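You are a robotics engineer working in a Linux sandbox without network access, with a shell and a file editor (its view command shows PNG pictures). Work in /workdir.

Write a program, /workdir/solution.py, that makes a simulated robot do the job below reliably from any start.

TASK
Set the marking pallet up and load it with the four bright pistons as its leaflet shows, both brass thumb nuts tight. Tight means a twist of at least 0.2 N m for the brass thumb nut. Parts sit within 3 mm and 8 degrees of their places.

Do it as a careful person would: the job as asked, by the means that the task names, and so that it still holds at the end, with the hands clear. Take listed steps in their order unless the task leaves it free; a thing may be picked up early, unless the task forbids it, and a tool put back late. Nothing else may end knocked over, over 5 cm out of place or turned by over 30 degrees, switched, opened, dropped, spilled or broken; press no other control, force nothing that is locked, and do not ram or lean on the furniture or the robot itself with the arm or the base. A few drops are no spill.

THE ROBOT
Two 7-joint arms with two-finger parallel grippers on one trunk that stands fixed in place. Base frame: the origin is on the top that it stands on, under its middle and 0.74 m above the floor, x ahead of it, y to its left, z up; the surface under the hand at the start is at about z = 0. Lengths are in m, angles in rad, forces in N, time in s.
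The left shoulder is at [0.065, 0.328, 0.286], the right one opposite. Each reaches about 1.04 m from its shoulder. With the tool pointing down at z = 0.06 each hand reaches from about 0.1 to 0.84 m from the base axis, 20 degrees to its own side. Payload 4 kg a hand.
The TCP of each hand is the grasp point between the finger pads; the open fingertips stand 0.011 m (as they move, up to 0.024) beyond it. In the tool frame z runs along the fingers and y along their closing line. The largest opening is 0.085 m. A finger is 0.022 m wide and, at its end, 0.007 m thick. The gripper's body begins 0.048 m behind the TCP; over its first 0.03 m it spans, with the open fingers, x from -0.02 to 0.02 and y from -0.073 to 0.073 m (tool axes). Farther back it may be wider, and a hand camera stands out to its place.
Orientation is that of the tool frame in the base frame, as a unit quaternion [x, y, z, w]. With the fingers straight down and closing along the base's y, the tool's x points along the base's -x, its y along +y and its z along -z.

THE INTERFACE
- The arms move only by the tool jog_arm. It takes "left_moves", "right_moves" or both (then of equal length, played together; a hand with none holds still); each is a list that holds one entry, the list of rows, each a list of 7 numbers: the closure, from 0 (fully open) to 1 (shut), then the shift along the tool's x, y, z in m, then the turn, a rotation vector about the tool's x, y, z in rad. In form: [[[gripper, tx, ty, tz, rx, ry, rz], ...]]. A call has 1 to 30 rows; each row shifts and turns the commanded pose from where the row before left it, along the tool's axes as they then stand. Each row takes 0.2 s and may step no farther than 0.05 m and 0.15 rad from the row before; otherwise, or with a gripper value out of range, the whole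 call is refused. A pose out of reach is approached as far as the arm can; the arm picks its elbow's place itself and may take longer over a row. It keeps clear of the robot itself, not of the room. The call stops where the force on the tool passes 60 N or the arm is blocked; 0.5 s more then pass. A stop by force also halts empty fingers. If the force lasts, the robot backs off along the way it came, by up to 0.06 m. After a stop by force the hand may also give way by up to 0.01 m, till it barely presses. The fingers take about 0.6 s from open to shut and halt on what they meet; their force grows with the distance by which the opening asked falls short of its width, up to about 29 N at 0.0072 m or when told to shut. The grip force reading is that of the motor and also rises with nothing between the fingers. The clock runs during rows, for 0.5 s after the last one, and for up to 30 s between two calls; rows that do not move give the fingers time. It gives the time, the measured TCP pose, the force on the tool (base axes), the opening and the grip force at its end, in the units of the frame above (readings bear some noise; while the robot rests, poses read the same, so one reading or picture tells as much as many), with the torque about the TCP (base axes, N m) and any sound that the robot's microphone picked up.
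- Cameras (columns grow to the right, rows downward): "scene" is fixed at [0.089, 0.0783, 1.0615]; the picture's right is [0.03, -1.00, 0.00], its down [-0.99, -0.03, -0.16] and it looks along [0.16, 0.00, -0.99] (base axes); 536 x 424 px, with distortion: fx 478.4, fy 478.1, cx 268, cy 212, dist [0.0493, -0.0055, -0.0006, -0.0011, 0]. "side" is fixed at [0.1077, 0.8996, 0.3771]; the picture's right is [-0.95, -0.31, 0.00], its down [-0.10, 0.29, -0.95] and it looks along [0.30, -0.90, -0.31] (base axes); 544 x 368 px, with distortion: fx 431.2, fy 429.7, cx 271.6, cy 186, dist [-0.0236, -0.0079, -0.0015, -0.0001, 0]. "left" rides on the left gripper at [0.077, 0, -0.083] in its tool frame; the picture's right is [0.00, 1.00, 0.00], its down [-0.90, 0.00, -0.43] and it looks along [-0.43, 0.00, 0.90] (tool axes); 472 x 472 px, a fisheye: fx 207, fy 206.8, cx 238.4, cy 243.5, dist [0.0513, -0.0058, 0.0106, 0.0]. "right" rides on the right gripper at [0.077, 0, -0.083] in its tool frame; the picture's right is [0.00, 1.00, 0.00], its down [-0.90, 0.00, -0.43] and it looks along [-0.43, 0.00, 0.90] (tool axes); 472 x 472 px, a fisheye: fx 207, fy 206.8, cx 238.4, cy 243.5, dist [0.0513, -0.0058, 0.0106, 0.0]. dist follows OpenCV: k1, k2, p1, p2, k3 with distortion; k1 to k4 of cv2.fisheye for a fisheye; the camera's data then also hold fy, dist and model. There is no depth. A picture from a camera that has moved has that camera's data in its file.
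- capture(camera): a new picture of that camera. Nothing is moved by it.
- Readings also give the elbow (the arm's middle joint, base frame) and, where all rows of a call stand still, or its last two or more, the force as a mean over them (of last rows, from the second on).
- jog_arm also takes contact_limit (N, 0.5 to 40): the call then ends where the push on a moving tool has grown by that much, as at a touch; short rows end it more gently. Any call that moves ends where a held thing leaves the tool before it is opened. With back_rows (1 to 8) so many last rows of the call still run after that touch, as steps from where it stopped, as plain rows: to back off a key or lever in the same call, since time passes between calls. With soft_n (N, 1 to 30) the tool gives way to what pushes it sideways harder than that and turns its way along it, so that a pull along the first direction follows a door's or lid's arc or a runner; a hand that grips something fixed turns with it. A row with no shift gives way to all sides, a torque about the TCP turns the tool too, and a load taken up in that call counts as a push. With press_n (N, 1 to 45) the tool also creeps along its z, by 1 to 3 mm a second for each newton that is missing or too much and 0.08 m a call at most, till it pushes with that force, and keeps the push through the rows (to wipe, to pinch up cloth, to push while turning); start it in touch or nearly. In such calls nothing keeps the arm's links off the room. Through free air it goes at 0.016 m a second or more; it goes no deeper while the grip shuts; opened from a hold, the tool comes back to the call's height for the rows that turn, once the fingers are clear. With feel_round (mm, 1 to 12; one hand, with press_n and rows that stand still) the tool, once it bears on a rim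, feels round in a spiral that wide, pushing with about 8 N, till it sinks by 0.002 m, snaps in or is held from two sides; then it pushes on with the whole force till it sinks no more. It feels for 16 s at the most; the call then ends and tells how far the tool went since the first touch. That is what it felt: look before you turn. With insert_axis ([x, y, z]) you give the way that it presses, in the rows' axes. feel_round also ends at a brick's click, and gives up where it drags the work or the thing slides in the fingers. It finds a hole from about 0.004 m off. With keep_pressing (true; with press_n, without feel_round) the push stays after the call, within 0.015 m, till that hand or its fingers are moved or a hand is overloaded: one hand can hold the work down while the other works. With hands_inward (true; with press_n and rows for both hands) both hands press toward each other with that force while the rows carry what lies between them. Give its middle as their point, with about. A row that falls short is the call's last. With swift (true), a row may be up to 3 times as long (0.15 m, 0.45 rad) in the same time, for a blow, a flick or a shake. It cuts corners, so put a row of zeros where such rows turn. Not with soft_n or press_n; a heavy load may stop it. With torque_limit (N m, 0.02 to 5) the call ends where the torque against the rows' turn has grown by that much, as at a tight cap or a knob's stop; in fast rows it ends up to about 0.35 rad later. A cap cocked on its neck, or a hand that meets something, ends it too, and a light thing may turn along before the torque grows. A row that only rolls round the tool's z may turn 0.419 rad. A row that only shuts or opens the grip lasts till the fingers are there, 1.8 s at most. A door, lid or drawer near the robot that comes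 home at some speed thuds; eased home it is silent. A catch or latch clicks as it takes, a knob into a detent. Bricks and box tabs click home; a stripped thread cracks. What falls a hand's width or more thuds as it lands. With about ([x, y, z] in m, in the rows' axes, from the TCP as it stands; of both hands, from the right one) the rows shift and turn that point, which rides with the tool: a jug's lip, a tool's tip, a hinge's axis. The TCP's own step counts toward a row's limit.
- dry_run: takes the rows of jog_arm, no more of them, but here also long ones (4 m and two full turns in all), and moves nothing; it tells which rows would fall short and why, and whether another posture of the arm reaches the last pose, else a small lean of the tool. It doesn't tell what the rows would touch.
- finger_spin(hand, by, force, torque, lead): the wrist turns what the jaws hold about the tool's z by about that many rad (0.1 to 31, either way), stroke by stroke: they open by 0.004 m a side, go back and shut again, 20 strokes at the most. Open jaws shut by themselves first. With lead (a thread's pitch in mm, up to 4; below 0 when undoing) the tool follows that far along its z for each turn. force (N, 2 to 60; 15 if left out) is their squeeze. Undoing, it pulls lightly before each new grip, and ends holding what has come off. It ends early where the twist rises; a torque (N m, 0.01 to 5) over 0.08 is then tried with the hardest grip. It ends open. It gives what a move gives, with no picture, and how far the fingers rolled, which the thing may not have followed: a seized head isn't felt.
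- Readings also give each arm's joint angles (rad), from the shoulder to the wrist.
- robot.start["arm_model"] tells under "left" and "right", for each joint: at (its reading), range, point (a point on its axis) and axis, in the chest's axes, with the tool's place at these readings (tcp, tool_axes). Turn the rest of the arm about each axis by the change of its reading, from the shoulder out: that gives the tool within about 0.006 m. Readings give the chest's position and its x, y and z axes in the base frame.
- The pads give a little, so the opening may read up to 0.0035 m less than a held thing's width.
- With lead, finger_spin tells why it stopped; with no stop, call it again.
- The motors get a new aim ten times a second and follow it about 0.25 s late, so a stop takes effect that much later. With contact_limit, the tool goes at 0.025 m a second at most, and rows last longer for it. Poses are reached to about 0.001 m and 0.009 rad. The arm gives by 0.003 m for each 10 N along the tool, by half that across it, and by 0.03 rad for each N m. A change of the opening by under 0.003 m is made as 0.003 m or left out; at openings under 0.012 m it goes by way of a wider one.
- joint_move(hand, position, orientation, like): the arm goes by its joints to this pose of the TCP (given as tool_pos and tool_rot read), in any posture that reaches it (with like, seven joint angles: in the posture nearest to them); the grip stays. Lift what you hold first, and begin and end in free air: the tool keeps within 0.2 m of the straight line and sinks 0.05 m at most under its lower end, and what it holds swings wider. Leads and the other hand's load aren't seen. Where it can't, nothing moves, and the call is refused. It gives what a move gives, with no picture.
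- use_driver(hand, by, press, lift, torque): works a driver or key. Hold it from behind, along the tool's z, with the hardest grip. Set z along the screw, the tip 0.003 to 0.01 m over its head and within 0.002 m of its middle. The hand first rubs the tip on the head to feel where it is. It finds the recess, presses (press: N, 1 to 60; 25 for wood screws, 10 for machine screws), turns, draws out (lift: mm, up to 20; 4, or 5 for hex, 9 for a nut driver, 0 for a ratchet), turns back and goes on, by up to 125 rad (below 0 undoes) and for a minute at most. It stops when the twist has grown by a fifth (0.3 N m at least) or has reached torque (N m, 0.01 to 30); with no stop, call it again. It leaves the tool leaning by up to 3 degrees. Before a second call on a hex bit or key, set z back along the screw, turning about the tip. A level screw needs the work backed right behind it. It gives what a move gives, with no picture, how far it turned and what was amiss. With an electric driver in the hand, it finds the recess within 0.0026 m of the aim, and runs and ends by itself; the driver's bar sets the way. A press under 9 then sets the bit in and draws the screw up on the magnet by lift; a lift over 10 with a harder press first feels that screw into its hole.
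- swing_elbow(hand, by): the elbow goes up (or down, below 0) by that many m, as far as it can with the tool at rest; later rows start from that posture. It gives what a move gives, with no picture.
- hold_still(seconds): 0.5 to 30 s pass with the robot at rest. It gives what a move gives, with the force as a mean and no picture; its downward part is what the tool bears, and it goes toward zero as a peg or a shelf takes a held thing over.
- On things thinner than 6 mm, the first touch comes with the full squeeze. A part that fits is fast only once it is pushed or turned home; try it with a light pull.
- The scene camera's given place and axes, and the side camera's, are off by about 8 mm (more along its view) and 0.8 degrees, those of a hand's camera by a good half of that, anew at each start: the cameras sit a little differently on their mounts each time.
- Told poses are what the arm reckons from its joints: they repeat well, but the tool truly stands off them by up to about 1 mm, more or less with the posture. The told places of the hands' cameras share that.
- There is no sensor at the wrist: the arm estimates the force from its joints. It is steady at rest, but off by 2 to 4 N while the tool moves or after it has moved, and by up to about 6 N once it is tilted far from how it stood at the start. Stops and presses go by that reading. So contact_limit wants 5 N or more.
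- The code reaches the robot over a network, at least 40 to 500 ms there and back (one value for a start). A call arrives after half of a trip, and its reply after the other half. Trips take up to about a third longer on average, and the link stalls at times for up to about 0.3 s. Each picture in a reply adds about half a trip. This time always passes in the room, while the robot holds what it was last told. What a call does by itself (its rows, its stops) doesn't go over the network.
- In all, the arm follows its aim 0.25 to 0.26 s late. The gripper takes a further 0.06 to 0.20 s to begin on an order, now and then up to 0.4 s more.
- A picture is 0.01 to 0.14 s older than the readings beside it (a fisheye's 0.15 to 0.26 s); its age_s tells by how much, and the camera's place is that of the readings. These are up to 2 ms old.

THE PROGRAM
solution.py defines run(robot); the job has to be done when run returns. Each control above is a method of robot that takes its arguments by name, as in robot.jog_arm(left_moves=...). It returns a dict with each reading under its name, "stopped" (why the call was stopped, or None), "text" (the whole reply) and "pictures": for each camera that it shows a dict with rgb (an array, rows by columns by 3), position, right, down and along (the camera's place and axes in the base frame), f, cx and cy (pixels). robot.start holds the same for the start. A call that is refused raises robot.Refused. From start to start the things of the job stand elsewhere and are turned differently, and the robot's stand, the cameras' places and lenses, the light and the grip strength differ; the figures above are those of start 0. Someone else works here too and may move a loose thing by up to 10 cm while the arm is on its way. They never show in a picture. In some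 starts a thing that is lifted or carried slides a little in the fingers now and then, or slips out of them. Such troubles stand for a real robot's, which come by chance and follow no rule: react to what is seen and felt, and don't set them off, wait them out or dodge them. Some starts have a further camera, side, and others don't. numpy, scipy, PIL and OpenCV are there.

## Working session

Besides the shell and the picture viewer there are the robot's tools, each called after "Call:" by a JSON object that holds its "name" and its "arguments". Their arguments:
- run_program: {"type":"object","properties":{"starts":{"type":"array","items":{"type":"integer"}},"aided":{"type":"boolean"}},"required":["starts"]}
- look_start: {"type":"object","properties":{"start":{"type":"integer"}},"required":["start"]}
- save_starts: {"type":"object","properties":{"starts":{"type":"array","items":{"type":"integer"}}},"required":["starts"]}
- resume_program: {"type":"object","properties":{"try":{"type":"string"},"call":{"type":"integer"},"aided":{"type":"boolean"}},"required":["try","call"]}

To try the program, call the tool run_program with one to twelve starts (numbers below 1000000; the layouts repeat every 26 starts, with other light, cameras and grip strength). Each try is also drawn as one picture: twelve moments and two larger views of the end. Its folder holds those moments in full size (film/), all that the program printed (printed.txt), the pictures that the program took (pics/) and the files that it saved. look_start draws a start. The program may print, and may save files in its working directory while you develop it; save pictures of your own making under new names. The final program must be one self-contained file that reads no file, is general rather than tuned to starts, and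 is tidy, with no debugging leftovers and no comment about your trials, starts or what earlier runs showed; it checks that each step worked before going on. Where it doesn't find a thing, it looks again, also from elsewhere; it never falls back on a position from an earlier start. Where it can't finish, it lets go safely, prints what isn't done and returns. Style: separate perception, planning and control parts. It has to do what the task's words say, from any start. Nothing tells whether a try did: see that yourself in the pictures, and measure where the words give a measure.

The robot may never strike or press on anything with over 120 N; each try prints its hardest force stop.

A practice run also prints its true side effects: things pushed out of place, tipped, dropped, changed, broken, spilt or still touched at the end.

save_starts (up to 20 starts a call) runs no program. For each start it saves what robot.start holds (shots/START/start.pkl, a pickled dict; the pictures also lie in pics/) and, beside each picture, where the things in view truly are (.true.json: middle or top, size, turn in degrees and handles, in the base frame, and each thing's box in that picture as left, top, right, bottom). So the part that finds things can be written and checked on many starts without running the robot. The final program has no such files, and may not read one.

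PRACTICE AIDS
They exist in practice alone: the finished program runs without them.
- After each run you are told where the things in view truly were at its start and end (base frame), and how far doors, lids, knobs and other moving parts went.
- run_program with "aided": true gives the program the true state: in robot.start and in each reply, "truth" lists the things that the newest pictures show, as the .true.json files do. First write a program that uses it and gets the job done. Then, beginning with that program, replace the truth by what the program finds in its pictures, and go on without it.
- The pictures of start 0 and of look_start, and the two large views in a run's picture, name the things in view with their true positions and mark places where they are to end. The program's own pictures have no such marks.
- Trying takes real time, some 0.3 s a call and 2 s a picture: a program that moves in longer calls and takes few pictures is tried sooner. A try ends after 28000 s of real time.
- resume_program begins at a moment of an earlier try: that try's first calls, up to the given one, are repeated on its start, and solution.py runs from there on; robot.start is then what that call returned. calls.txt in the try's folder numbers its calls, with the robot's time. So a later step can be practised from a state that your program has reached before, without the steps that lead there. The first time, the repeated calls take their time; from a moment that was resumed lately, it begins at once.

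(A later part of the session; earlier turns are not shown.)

```bash
cd /workdir; ls; wc -l src/*; ls dev; ls runs 2>/dev/null | tail -20; ls
```

```text
build.py
dev
pics
runs
shots
solution.py
src
start0
tmp
tools_truth.py
    18 src/00_head.py
   101 src/10_geometry.py
   160 src/15_solid.py
    95 src/20_chain.py
    47 src/25_hand.py
   211 src/30_parts.py
   138 src/40_camera.py
   136 src/45_fit.py
    14 src/47_calibrate.py
   121 src/50_layout.py
   192 src/55_detect.py
    55 src/56_ground.py
   404 src/58_scene.py
   128 src/60_space.py
   321 src/65_planner.py
   152 src/70_arm.py
   163 src/75_scout.py
   303 src/80_handler.py
    79 src/90_job.py
  2838 total
arm0.py
base.py
brief.sh
callno.py
collect.py
cover.py
drop.py
e1.py
e2.py
e3.py
e4.py
e5.py
hooks.py
kin.py
lib.py
log.sh
mot.py
only.py
pic.py
plan.py
refusals.py
replay.py
resurvey.py
stats.py
sub.py
view.py
views.py
why.py
022_start13
022_start19
022_start4
022_start6
023_start18
023_start2
023_start25
023_start5
023_start9
024_start9
025_start0
025_start1
025_start3
025_start7
026_start7
027_start1
028_start34
028_start36
028_start37
028_start38
build.py
dev
pics
runs
shots
solution.py
src
start0
tmp
tools_truth.py
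```

```bash
cd /workdir; cat src/00_head.py src/10_geometry.py src/15_solid.py src/20_chain.py src/25_hand.py
```

```text
"""Sets the marking pallet up and loads it as its leaflet shows.

The leaflet's order: spigots, index pins, pistons, key, spacer sleeves, mask plate, thumb nuts.
The file has four layers: models of the robot and the parts, perception, planning and control.
"""

import contextlib
import copy
import functools
import itertools
import math
from dataclasses import dataclass, field

import cv2
import numpy as np
from scipy import ndimage
from scipy.sparse.csgraph import dijkstra
from scipy.spatial.transform import Rotation
# ======================================================================================
# Geometry
# ======================================================================================

MM = 0.001
X, Y, Z = np.eye(3)
TOOL_DOWN = np.diag([-1.0, 1.0, -1.0])


def unit(v):
    v = np.asarray(v, float)
    return v / np.maximum(np.linalg.norm(v, axis=-1, keepdims=True), 1e-12)


def norm(v):
    return np.linalg.norm(v, axis=-1)


def wrap(angle, period=2 * np.pi):
    return (angle + period / 2) % period - period / 2


def turn(axis, angle):
    """Rotation matrices about one unit axis by any array of angles."""
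    k = np.array([[0, -axis[2], axis[1]], [axis[2], 0, -axis[0]], [-axis[1], axis[0], 0.0]])
    angle = np.asarray(angle, float)[..., None, None]
    return np.eye(3) + np.sin(angle) * k + (1 - np.cos(angle)) * (k @ k)


def rotation(rotvec):
    return Rotation.from_rotvec(rotvec).as_matrix()


def rotvec(matrix):
    return Rotation.from_matrix(matrix).as_rotvec()


def pose(position=(0, 0, 0), matrix=None):
    """Homogeneous transforms; arrays of positions or matrices give arrays of them."""
    position = np.asarray(position, float)
    matrix = np.eye(3) if matrix is None else np.asarray(matrix, float)
    out = np.zeros(np.broadcast_shapes(position.shape[:-1], matrix.shape[:-2]) + (4, 4))
    out[..., :3, :3], out[..., :3, 3], out[..., 3, 3] = matrix, position, 1
    return out


def flat_pose(x, y, z, yaw=0.0):
    return pose((x, y, z), turn(Z, yaw))


def inverse(frame):
    back = np.swapaxes(frame[..., :3, :3], -1, -2)
    return pose(-np.einsum("...ij,...j->...i", back, frame[..., :3, 3]), back)


def apply(frame, points):
    """Points (n, 3) carried by one transform or by each of an array of them."""
    points = np.asarray(points, float)
    if frame.ndim == 2:
        return points @ frame[:3, :3].T + frame[:3, 3]
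    return points @ np.swapaxes(frame[..., :3, :3], -1, -2) + frame[..., None, :3, 3]


def shifted(frame, offset):
    out = frame.copy()
    out[..., :3, 3] += offset
    return out


def turned(frame, matrix, about):
    """A pose after a rotation, given in base axes, about a point."""
    about = np.asarray(about, float)
    return pose(about - matrix @ about, matrix) @ frame


def between(a, b, share):
    """Poses on the straight way from a to b."""
    share = np.asarray(share, float)[..., None]
    spin = rotation(share * rotvec(a[:3, :3].T @ b[:3, :3]))
    return pose(a[:3, 3] + share * (b[:3, 3] - a[:3, 3]), a[:3, :3] @ spin)


def gap(a, b):
    """Distance and angle between two poses."""
    return norm(a[:3, 3] - b[:3, 3]), norm(rotvec(a[:3, :3].T @ b[:3, :3]))


def yaw_of(frame):
    return math.atan2(frame[1, 0] - frame[0, 1], frame[0, 0] + frame[1, 1])


def tilt_of(frame):
    return np.arccos(np.clip(frame[..., 2, 2], -1, 1))


def swing(a, b):
    """The shortest rotation that takes direction a to direction b."""
    axis = np.cross(a, b)
    if norm(axis) < 1e-9:
        axis = np.cross(a, X if abs(a[0]) < 0.9 else Y) * 1e-9
    return turn(unit(axis), math.atan2(norm(axis), float(np.dot(a, b))))
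@dataclass
class Solid:
    """A body made of blocks and rods, each with its own axes; a rod lies along its own z."""

    centre: np.ndarray = field(default_factory=lambda: np.zeros((0, 3)))
    axes: np.ndarray = field(default_factory=lambda: np.zeros((0, 3, 3)))
    half: np.ndarray = field(default_factory=lambda: np.zeros((0, 3)))
    round: np.ndarray = field(default_factory=lambda: np.zeros(0, bool))

    def __len__(self):
        return len(self.half)

    def __add__(self, other):
        return Solid(*(np.concatenate(p) for p in zip(vars(self).values(), vars(other).values())))

    def __getitem__(self, which):
        return Solid(*(values[which] for values in vars(self).values()))

    def moved(self, frame):
        return Solid(apply(frame, self.centre), frame[:3, :3] @ self.axes, self.half, self.round)

    def grown(self, margin):
        return Solid(self.centre, self.axes, self.half + margin, self.round)

    def around(self, points, margin):
        """The pieces that may come within a margin of any of the points."""
        points = points.reshape(-1, 3)
        extent = np.einsum("nij,nj->ni", np.abs(self.axes), self.half) + margin
        return self[((self.centre + extent > points.min(axis=0))
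                     & (self.centre - extent < points.max(axis=0))).all(axis=1)]

    def _local(self, points):
        """The three coordinates of the points in each piece's own axes."""
        return [points @ self.axes[:, :, i].T - np.sum(self.centre * self.axes[:, :, i], axis=1)
                for i in range(3)]

    def distances(self, points):
        """Signed distance of each point from each piece."""
        x, y, z = (np.abs(c) for c in self._local(points))
        x = np.where(self.round, np.sqrt(x * x + y * y), x) - self.half[:, 0]
        y = np.where(self.round, -1.0, y - self.half[:, 1])
        z = z - self.half[:, 2]
        outside = np.sqrt(np.maximum(x, 0) ** 2 + np.maximum(y, 0) ** 2 + np.maximum(z, 0) ** 2)
        return outside + np.minimum(np.maximum(np.maximum(x, y), z), 0)

    def distance(self, points):
        return in_batches(lambda some: self.distances(some).min(axis=-1, initial=1.0), points, len(self))

    def entry(self, eye, points):
        """Where the ray from the eye through each point first enters: 1 is at the point."""
        return in_batches(lambda some: self._entry(eye, some), points, len(self))

    def _entry(self, eye, points):
        start = self._local(np.asarray(eye, float))
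        way = [np.where(np.abs(c - s) < 1e-12, 1e-12, c - s)
               for c, s in zip(self._local(points), start)]
        first, last = 0.0, np.inf
        for s, w, half in zip(start, way, self.half.T):
            a, b = (-half - s) / w, (half - s) / w
            first, last = np.maximum(first, np.minimum(a, b)), np.minimum(last, np.maximum(a, b))
        square = way[0] ** 2 + way[1] ** 2
        middle = -(start[0] * way[0] + start[1] * way[1]) / square
        spread = middle ** 2 - (start[0] ** 2 + start[1] ** 2 - self.half[:, 0] ** 2) / square
        root = np.where(self.round, np.where(spread < 0, -1, np.sqrt(np.abs(spread))), np.inf)
        first, last = np.maximum(first, middle - root), np.minimum(last, middle + root)
        return np.where(first < last, first, np.inf).min(axis=-1, initial=np.inf)

    def hull(self):
        """Points round both ends of each piece."""
        angle = np.arange(16) * np.pi / 8
        ring = np.stack([np.cos(angle), np.sin(angle)], axis=-1)
        ring = np.where(self.round[:, None, None], ring, ring / np.abs(ring).max(axis=1)[:, None])
        ends = [np.concatenate([ring, np.full((len(self), 16, 1), end)], axis=-1) for end in (-1, 1)]
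        local = np.concatenate(ends, axis=1) * self.half[:, None]
        return local @ np.swapaxes(self.axes, 1, 2) + self.centre[:, None]

    def balls(self, grain):
        """Balls (x, y, z, radius) that fill the pieces; none is smaller than the grain."""
        out = [np.zeros((0, 4))]
        for centre, axes, half, is_round in zip(*vars(self).values()):
            radius = max(half.min(), grain)
            reach = np.maximum(half - np.minimum(radius, np.maximum(half.min(), 0.6 * grain)), 0)
            steps = [np.linspace(-r, r, 1 + math.ceil(1.4 * r / radius)) for r in reach]
            points = np.stack(np.meshgrid(*steps), axis=-1).reshape(-1, 3)
            if is_round:
                points[:, :2] *= np.minimum(1, reach[0] / (norm(points[:, :2]) + 1e-9))[:, None]
            out.append(np.column_stack([points @ axes.T + centre, np.full(len(points), radius)]))
        return np.concatenate(out)

    def creases(self, spacing):
        """Points along all sharp edges, and the edges' directions there."""
        points, tangents = [np.zeros((0, 3))], [np.zeros((0, 3))]
        for centre, axes, half, is_round in zip(*vars(self).values()):
            if is_round:
                edges = [circle(half[0], end * half[2] * Z, Z, spacing) for end in (-1, 1)]
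            else:
                edges = [line(np.roll([-1, a, b], i) * half, np.roll([1, a, b], i) * half, spacing)
                         for i in range(3) for a in (-1, 1) for b in (-1, 1)]
            points += [p @ axes.T + centre for p, _ in edges]
            tangents += [t @ axes.T for _, t in edges]
        return np.concatenate(points), np.concatenate(tangents)

    def flanks(self, eye, spacing):
        """Points and directions along the lines where the eye's rays graze the rods."""
        edges = [(np.zeros((0, 3)), np.zeros((0, 3)))]
        for centre, axes, half, _ in zip(*vars(self[self.round]).values()):
            x, y, _ = (eye - centre) @ axes
            if math.hypot(x, y) > 1.05 * half[0]:
                for side in (-1, 1):
                    angle = math.atan2(y, x) + side * math.acos(half[0] / math.hypot(x, y))
                    foot = centre + half[0] * axes @ [math.cos(angle), math.sin(angle), 0]
                    edges.append(line(foot - half[2] * axes[:, 2], foot + half[2] * axes[:, 2], spacing))
        return tuple(np.concatenate(values) for values in zip(*edges))


def in_batches(function, points, pieces):
    """One value for each point, worked out for so many at a time that little memory is needed."""
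    points = np.asarray(points, float)
    flat = points.reshape(-1, 3)
    batches = np.array_split(flat, 1 + len(flat) * pieces // 20000)
    return np.concatenate([function(batch) for batch in batches]).reshape(points.shape[:-1])[()]


def circle(radius, centre, normal, spacing):
    angle = np.linspace(0, 2 * np.pi, max(12, int(2 * np.pi * radius / spacing)), endpoint=False)
    outward = turn(Z, angle)[:, :, 0] @ swing(Z, normal).T
    return centre + radius * outward, np.cross(normal, outward)


def line(a, b, spacing):
    count = max(1, int(norm(b - a) / spacing))
    share = (np.arange(count)[:, None] + 0.5) / count
    return a + share * (b - a), np.tile(unit(b - a), (count, 1))


def piece(centre, half, is_round=False, axes=None):
    axes = np.eye(3) if axes is None else axes
    return Solid(np.array([centre], float), axes[None], np.array([half], float), np.array([is_round]))


def block(x, y, z):
    """A block from its extents along the three axes, in mm."""
    low, high = np.array([x, y, z], float).T * MM
    return piece((low + high) / 2, (high - low) / 2)


def rod(diameter, z, x=0.0, y=0.0):
    """An upright rod from its diameter and its extent in height, in mm."""
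    return piece(np.array([x, y, sum(z) / 2]) * MM,
                 np.array([diameter, diameter, z[1] - z[0]]) * MM / 2, True)


def bar(a, b, radius):
    """A rod from one point to another, in m."""
    a, b = np.asarray(a, float), np.asarray(b, float)
    return piece((a + b) / 2, (radius, radius, norm(b - a) / 2), True, swing(Z, unit(b - a)))


def joined(solids):
    return sum(solids, Solid())
# ======================================================================================
# Model of the robot
# ======================================================================================


class Chain:
    """Kinematics of one seven-joint arm, for whole arrays of postures at once."""

    def __init__(self, model, chest):
        points = np.array(model["point"] + [model["tcp"]], float)
        axes = unit(model["axis"])
        tool = np.array(model["tool_axes"], float).T
        for i in range(6, -1, -1):
            back = turn(axes[i], -model["at"][i])
            points[i + 1:] = (points[i + 1:] - points[i]) @ back.T + points[i]
            axes[i + 1:] = axes[i + 1:] @ back.T
            tool = back @ tool
        points += chest
        self.points, self.axes = points[:7], np.round(axes)
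        self.home = pose(points[7], np.round(tool))
        self.low, self.high = np.array(model["range"], float).T
        self.sense = self.axes.sum(axis=1)
        self.shoulder = np.array([*points[0, :2], points[1, 2]])
        self.upper, self.fore, self.hand = np.diff(points[[1, 3, 5, 7], 2])

    def links(self, q):
        frame, out = np.eye(4), []
        for i in range(7):
            spin = turn(self.axes[i], q[..., i])
            frame = frame @ pose(self.points[i] - spin @ self.points[i], spin)
            out.append(frame)
        return out

    def tool(self, q):
        return self.links(q)[-1] @ self.home

    def joints(self, q):
        """Shoulder, elbow and wrist centres and the tool's pose."""
        links = self.links(q)
        places = [apply(links[i], [[*self.shoulder[:2], self.points[i, 2]]])[..., 0, :]
                  for i in (1, 3, 5)]
        return (*places, links[-1] @ self.home)

    def refine(self, q, goal, rounds=5):
        """The least change of posture that brings the tool to its goal, and what is left over."""
        for i in range(rounds + 1):
            links = self.links(q)
            tool = links[-1] @ self.home
            spin = 0.5 * np.cross(tool[..., :3, :3], goal[..., :3, :3], axis=-2).sum(axis=-1)
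            miss = np.concatenate([goal[..., :3, 3] - tool[..., :3, 3], 0.3 * spin], axis=-1)
            if i == rounds:
                return q, norm(miss)
            columns = []
            for link, axis, point in zip(links, self.axes, self.points):
                axis = link[..., :3, :3] @ axis
                lever = tool[..., :3, 3] - link[..., :3, :3] @ point - link[..., :3, 3]
                columns.append(np.concatenate([np.cross(axis, lever), 0.3 * axis], axis=-1))
            jacobian = np.stack(columns, axis=-1)
            back = np.swapaxes(jacobian, -1, -2)
            step = back @ np.linalg.solve(jacobian @ back + 2e-5 * np.eye(6), miss[..., None])
            q = q + np.clip(step[..., 0], -0.3, 0.3)

    def solve(self, goal, swivel):
        """Postures with the elbow swivelled out of the upright plane, and whether they exist."""
        reach = goal[..., :3, 3] - self.hand * goal[..., :3, 2] - self.shoulder
        span, along = norm(reach), unit(reach)
        aside = unit(np.cross(Z, along))
        up = np.cross(along, aside)
        cosine = (self.upper ** 2 + span ** 2 - self.fore ** 2) / (2 * self.upper * span)
        lift = np.arccos(np.clip(cosine, -1, 0.9999))[..., None]
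        swivel = np.asarray(swivel, float)[..., None]
        upper = along * np.cos(lift) + np.sin(lift) * (up * np.cos(swivel) + aside * np.sin(swivel))
        fore = unit(reach - self.upper * upper)
        lean = np.where(np.sum(upper * along * [1, 1, 0], axis=-1) < 0, -1.0, 1.0)
        a1, a2 = self._polar(upper, lean)
        frame = turn(Z, a1) @ turn(Y, a2)
        a3, a4 = self._polar(np.einsum("...ji,...j->...i", frame, fore), 1.0)
        frame = frame @ turn(Z, a3) @ turn(Y, a4)
        rest = np.swapaxes(frame, -1, -2) @ goal[..., :3, :3] @ self.home[:3, :3].T
        a5, a6 = self._polar(rest[..., 2], np.where(rest[..., 0, 2] < 0, -1.0, 1.0))
        rest = np.swapaxes(turn(Z, a5) @ turn(Y, a6), -1, -2) @ rest
        a7 = np.arctan2(rest[..., 1, 0], rest[..., 0, 0])
        q = np.stack([a1, a2, a3, a4, a5, a6, a7], axis=-1) * self.sense
        q, miss = self.refine(q, goal, 2)
        q = wrap(q)
        return q, (miss < 1.5 * MM) & (cosine < 1)

    @staticmethod
    def _polar(direction, sign):
        x, y, z = np.moveaxis(direction, -1, 0)
        return np.arctan2(sign * y, sign * x), sign * np.arccos(np.clip(z, -1, 1))

    def slack(self, q):
        """How far each joint is from its nearer limit."""
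        return np.minimum(q - self.low, self.high - q)
FULL_OPENING = 0.0853
PAD_WIDTH, PAD_LENGTH = 0.022, 0.0375
HAND_CAMERA = np.array([0.077, 0.0, -0.083])


def fingertip(opening):
    """How far the fingertips stand beyond the TCP; they move on an arc as they shut."""
    return math.sqrt(0.0575 ** 2 - (0.037 - (FULL_OPENING - opening) / 2) ** 2) - 0.033


def hand_solid(opening):
    """The fingers, their links and the palm, in the tool's axes."""
    inner, tip = opening / 2 / MM, fingertip(opening) / MM
    shut = 0.8 * (1 - opening / FULL_OPENING)
    crank = (30.6 + 31.7 * math.cos(shut - 0.12), -83.5 + 31.7 * math.sin(shut - 0.12))
    heel, knuckle = (inner + 7.5, tip - 44.5), (inner + 25.5, tip - 51)
    links = [((13.2, -77.5), heel, 19.5), (heel, knuckle, 14), ((inner + 9, tip - 32), knuckle, 8),
             (knuckle, crank, 14), ((30.6, -83.5), crank, 14)]
    finger = (block((-11, 11), (inner, inner + 7), (tip - 37.5, tip))
              + block((-8.5, 8.5), (inner + 7, inner + 14), (tip - 45, tip - 5)))
    for a, b, half_width in links:
        a, b = np.array([0, *a]) * MM, np.array([0, *b]) * MM
        finger += piece((a + b) / 2, (half_width * MM, 6 * MM, norm(b - a) / 2 + 5 * MM),
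                        axes=turn(X, math.atan2(a[1] - b[1], b[2] - a[2])))
    palm = (block((-20, 20), (-24, 24), (-80, -53.5)) + block((-30, 30), (-40, 40), (-100, -72))
            + rod(78, (-150, -84)))
    return finger + finger.moved(flat_pose(0, 0, 0, np.pi)) + palm


def camera_mounts():
    """The hand's camera on its bracket and the wrist's own sensor head, in the tool's axes."""
    return (block((64, 96), (-15, 15), (-102, -72)) + block((30, 80), (-8, 8), (-125, -100))
            + block((30, 85), (-50, 50), (-175, -140)))


def stand_solid(chains):
    """What never moves of the robot: the camera boom and the columns of the arms."""
    boom = (rod(104, (0, 60)) + block((-140, 62), (-32, 32), (55, 115))
            + bar((-0.11, 0, 0.1), (-0.3, 0, 0.72), 0.035) + bar((-0.3, 0, 0.72), (0.0, 0, 0.92), 0.05))
    return boom + joined(bar(c.shoulder * [1, 1, 0], c.shoulder + 0.05 * Z, 0.049) for c in chains)


def arm_solid(chain, q):
    """The links of one arm, from the shoulder to the back of the hand."""
    shoulder, elbow, wrist, tool = chain.joints(q)
    links = [(shoulder, elbow, 0.058), (elbow, wrist, 0.052), (wrist, apply(tool, -0.19 * Z), 0.046)]
    return joined(bar(a - unit(b - a) * r, b + unit(b - a) * r, r) for a, b, r in links)
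```

```bash
cd /workdir; cat src/30_parts.py
```

```text
# ======================================================================================
# Models of the parts (sizes in mm; a part's origin is the middle of the face it seats on)
# ======================================================================================


class Mark:
    """A circle on a face; the named colour layer is higher inside it (sign 1) or outside (-1)."""

    def __init__(self, diameter, centre, layer="shade", sign=1, normal=Z, spacing=2.0):
        self.layer, self.sign, self.normal = layer, sign, np.asarray(normal, float)
        self.points, self.tangents = circle(
            diameter * MM / 2, np.array(centre) * MM, self.normal, spacing * MM)


class Model:
    """A thing as the cameras see it: (colour, solid) pairs, the most striking first, and marks.

    It is spotted by its first colour, unless another is named. Its bulk takes up room but has
    edges too faint to be looked for.
    """

    def __init__(self, paints, marks=(), spacing=1.5, bulk=Solid(), colour=None):
        self.paints, self.marks, self.spacing = paints, list(marks), spacing * MM
        self.colour, self.blob = colour or paints[0][0], paints[0][1]
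        painted = joined(solid for _, solid in paints)
        self.solid, self.creases = bulk + painted, painted.creases(self.spacing)
        self.hull = self.solid.hull().reshape(-1, 3)
        self.middle = self.blob.centre[0]
        self.radius = norm(self.hull - self.middle).max()
        self.blob_radius = norm(self.blob.hull() - self.middle).max()


@dataclass(eq=False)
class Grip:
    """Two faces that the pads can squeeze. Its frame lies midway between them, with y across."""

    frame: np.ndarray
    width: float
    length: float    # along its x; 0 if the part is round there
    height: float
    cost: float = 0.0
    pitches: tuple = (0, 8, 15, 22, 30, 40, 50, 60, 72, 90, 110, 122, 135, 155, 180)

    @property
    def centre(self):
        return self.frame[:3, 3]


def by_sides(width, length, low, high, yaw=0.0, **options):
    frame = flat_pose(0, 0, (low + high) / 2 * MM, math.radians(yaw))
    return [Grip(frame, width * MM, length * MM, (high - low) * MM, **options)]


def by_handle(width, length, low, high):
    """A flat handle is best held by its faces, but can be by its edges too."""
    return by_sides(width, length, low, high) + by_sides(length, width, low, high, 90, cost=3.0)


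def by_ends(low, high, length, height, yaw=0.0, radius=0.0, pitches=(0,)):
    """A part that lies along something may leave room for the fingers only at its ends, or at a rim."""
    frames = (flat_pose(0, 0, (low + high) / 2 * MM, math.radians(yaw))
              @ pose(matrix=turn(X, [-np.pi / 2, np.pi / 2])) @ pose(radius * MM * Z))
    return [Grip(frame, (high - low) * MM, length * MM, height * MM, 6.0, pitches) for frame in frames]


@dataclass(eq=False)
class Kind:
    """A kind of part: how it looks and lies, where it is gripped and where it belongs."""

    name: str
    model: Model
    symmetry: int    # how many turns about its z look alike; 0 for any
    grips: list      # the usual one first
    goals: list      # its places, in the pallet's axes
    entry: float     # how far above its place it meets what takes it
    leans: tuple = ()            # the tilts at which it can lie, nearly upright
    falls: tuple = (90,)         # and fallen over
    proud: float = 0.0           # how far above its place it comes to rest when it is let down
    looks: tuple = ()            # how it looks lying and overturned, if that differs

    @property
    def width(self):
        return self.grips[0].width

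    @property
    def is_round(self):
        return self.grips[0].length == 0

    @property
    def attitudes(self):
        """Its tilts, in groups within which one model shows it."""
        falls = [(tilt,) for tilt in self.falls] if self.looks else [self.falls] * bool(self.falls)
        return [(0,) + self.leans] + falls

    def look(self, tilt):
        return (self.model, *self.looks)[round(2 * tilt / np.pi)] if self.looks else self.model

    def twin(self, frame, near, any_turn=False):
        """A pose turned about its own axis, as far as that makes no difference, to be near another."""
        yaw = yaw_of(inverse(frame) @ near)
        if self.symmetry and not any_turn:
            yaw -= wrap(yaw, 2 * np.pi / self.symmetry)
        return frame @ flat_pose(0, 0, 0, yaw)

    def mismatch(self, a, b, any_turn=False):
        """Distance and angle between two poses of this kind, but for its symmetry."""
        middle = pose(self.model.middle)
        return gap(self.twin(a, b, any_turn) @ middle, b @ middle)


PALLET_TOP, KIT_TOP = 0.018, 0.020
SEATS = {"blue": [(-40, -40), (40, 40)], "red": [(40, -40), (-40, 40)]}
PIN_HOLES = [(x, y) for y in (-82, 82) for x in (-40, 40)]
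STUDS = [(-88, 0), (88, 0)]
SOCKET = (86, -84)
STUD_HEIGHT, TAB_HEIGHT, CROWN_HEIGHT, SLEEVE_HEIGHT, MASK_HEIGHT = 72, 6, 52, 52.5, 3
TAB_HOLE = (0, -42, TAB_HEIGHT - 0.2)
THREAD_PITCH, TIGHT = 1.25, 0.2
GROOVES = np.array([0.646, 0.75, 0.854])    # on a piston, as shares of its height
TIPPING = 60                                # the tilt from which a spigot still rights itself


def places(points, height):
    """Upright poses on the pallet, each with its -y toward the pallet's nearer long side."""
    return [flat_pose(x * MM, y * MM, height * MM, np.pi if y > 0 else 0.0) for x, y in points]


def socket(x, y):
    return "shade", block((x - 15.3, x + 15.3), (y - 6.35, y + 6.35), (0, 11.7))


def kit_model():
    pegs = joined(rod(8, (0, 20), x, -74.9) for x in (24.3, 72.3)) + joined(rod(8, (0, 12), x, -122.5) for x in (16, 72))
    return Model([("paper", block((-98, 98), (-145, 145), (-20, 0))), socket(-55.6, -95)], spacing=8, bulk=pegs)


def pallet_model():
    marks = [Mark(6.4, (x, y, 0)) for x, y in PIN_HOLES]
    for colour, hole in (("blue", 14.4), ("red", 11.4)):
        for x, y in SEATS[colour]:
            marks += [Mark(37.6, (x, y, 0.4), colour, spacing=3), Mark(hole, (x, y, 0), spacing=3),
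                      Mark(24.1, (x, y, 0.4), colour, -1, spacing=3)]
    return Model([("grey", block((-106, 106), (-100.2, 100.2), (-0.1, 0))), socket(*SOCKET),
                  (None, joined(rod(7.8, (0, STUD_HEIGHT - 1.3), x, y) for x, y in STUDS))], marks, 4,
                 bulk=block((-106, 106), (-100.2, 100.2), (-18, -0.1)))


def spigot(colour, disc, height, step, blade, width, stub):
    body = (rod(disc, (0, height - 0.2)) + rod(step, (height - 0.2, height + 4.8))
            + block((-blade / 2, blade / 2), (-width / 2, width / 2), (height + 4.8, height + 17.9))
            + block((-8.75, 8.75), (-50.8, -15), (0, TAB_HEIGHT - 0.2)))
    model = Model([(colour, body), (None, rod(stub, (-10, 0)))], [Mark(6.4, TAB_HOLE, None)])
    grips = by_handle(width + 0.3, blade, height + 6.8, height + 17)
    for yaw in (45, 90, 135):
        grips += by_ends(0, height + 4.8, 16, 6, yaw, step / 2 - 3, (0, 22))
    for yaw in (45, 68, 90, 112, 135):
        grips += by_sides(disc, 0, 0, height, yaw, cost=6.0, pitches=(72, 90, 110, 122, 135, 155, 180))
    return Kind(colour + " spigot", model, 1, grips, places(SEATS[colour], 0), 0.010,
                leans=(13, 24, 35), falls=(TIPPING, 100, 160, 180))


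def piston(name, colour, diameter, height):
    """Standing, its side mirrors the bench and only its upper end is silver; lying, all of it is."""
    scale, body = diameter / 52, rod(diameter - 0.55, (0, height - 0.1))
    crown, skirt = (rod(diameter - 0.55, (low, low + 0.1)) for low in (height - 0.1, -0.1))
    bowl, hollow = Mark(27.5 * scale, (0, 0, height), None), Mark(diameter - 6, (0, 0, -0.1), normal=-Z, spacing=4)
    bores = [Mark(14 * scale, (0, side * 24 * scale, 19.5 * scale), normal=side * Y) for side in (-1, 1)]
    model = Model([("silver", crown), (None, body)], [bowl] + bores)
    looks = Model([("silver", body)], [bowl]), Model([("silver", skirt), (None, body)], [hollow])
    grips = (by_sides(diameter, 0, height - 17, height - 1) + by_sides(diameter, 0, 1, height - 17, cost=3.0)
             + by_ends(0, height, 20, 26))
    return Kind(name + " piston", model, 2, grips, places(SEATS[colour], CROWN_HEIGHT - height), 0.018,
                falls=(90, 180), looks=looks)


def mask_plate():
    holes = [(44, SEATS["blue"]), (36, SEATS["red"]), (9, STUDS)]
    marks = [Mark(size, (x, y, MASK_HEIGHT), "slate", -1, spacing=3) for size, spots in holes for x, y in spots]
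    model = Model([("yellow", block((-20, 20), (-5.8, 5.8), (MASK_HEIGHT, 25))),
                   ("slate", block((-102, 102), (-72, 72), (0, MASK_HEIGHT)))], marks, 3)
    return Kind("mask plate", model, 2, by_handle(12, 40, 7, 24), places([(0, 0)], SLEEVE_HEIGHT),
                (STUD_HEIGHT - SLEEVE_HEIGHT) * MM, leans=(8, 18), falls=())


PALLET, KIT = pallet_model(), kit_model()
LEAFLET_SLOPE = pose(matrix=turn(Y, math.radians(32)))
LEAFLET = Model([("paper", block((0, 3), (-210, 210), (0, 312)).moved(LEAFLET_SLOPE))], spacing=10)
LEAFLET_STAND = block((0, 160), (-213, 213), (0, 312)).moved(LEAFLET_SLOPE)

BLUE_SPIGOT = spigot("blue", 52.9, 6, 44.3, 30, 14.5, 14)
RED_SPIGOT = spigot("red", 44.7, 13, 37.4, 24.7, 12.1, 11)
PIN = Kind("index pin", Model([("yellow", rod(13.7, (0.2, 15.8))),
                               (None, rod(5.6, (-15, 0.2)) + rod(3, (-16, -15)))], spacing=1.0),
           0, by_sides(14, 0, 4, 15.5) + by_ends(-16, 16, 6, 8), places(PIN_HOLES, TAB_HEIGHT), 0.016,
           falls=(70, 90, 180))
WIDE_PISTON = piston("wide", "blue", 52, 46)
NARROW_PISTON = piston("narrow", "red", 44, 39)
KEY = Kind("key", Model([("green", block((-11.7, 11.7), (-3, 3), (0, 39.5)))]),
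           2, by_handle(6, 23.4, 22, 37) + by_sides(23.4, 6, 1, 22, 90, cost=6.0) + by_ends(0, 39.5, 20, 6),
           places([SOCKET], 0), 0.012)
SLEEVE = Kind("spacer sleeve",
              Model([("slate", rod(17.6, (0, SLEEVE_HEIGHT)))], [Mark(8.9, (0, 0, SLEEVE_HEIGHT))], colour="dark"),
              0, by_sides(17.4, 0, 33, 52) + by_sides(17.4, 0, 1, 33, cost=3.0) + by_ends(0, SLEEVE_HEIGHT, 14, 14),
              places(STUDS, 0), STUD_HEIGHT * MM)
MASK = mask_plate()
NUT = Kind("thumb nut", Model([("yellow", rod(26.4, (6.3, 17))), (None, rod(14, (0, 6.3)))],
                              [Mark(8, (0, 0, 17)), Mark(8, (0, 0, 0), normal=-Z)]),
           0, by_sides(26.4, 0, 7, 16.5) + by_ends(0, 17, 12, 14), places(STUDS, SLEEVE_HEIGHT + MASK_HEIGHT),
           (STUD_HEIGHT - SLEEVE_HEIGHT - MASK_HEIGHT) * MM, falls=(45, 90, 180), proud=0.007)
SPIGOTS, PISTONS = (BLUE_SPIGOT, RED_SPIGOT), (WIDE_PISTON, NARROW_PISTON)
STEPS = (BLUE_SPIGOT, RED_SPIGOT, PIN, WIDE_PISTON, NARROW_PISTON, KEY, SLEEVE, MASK, NUT)
```

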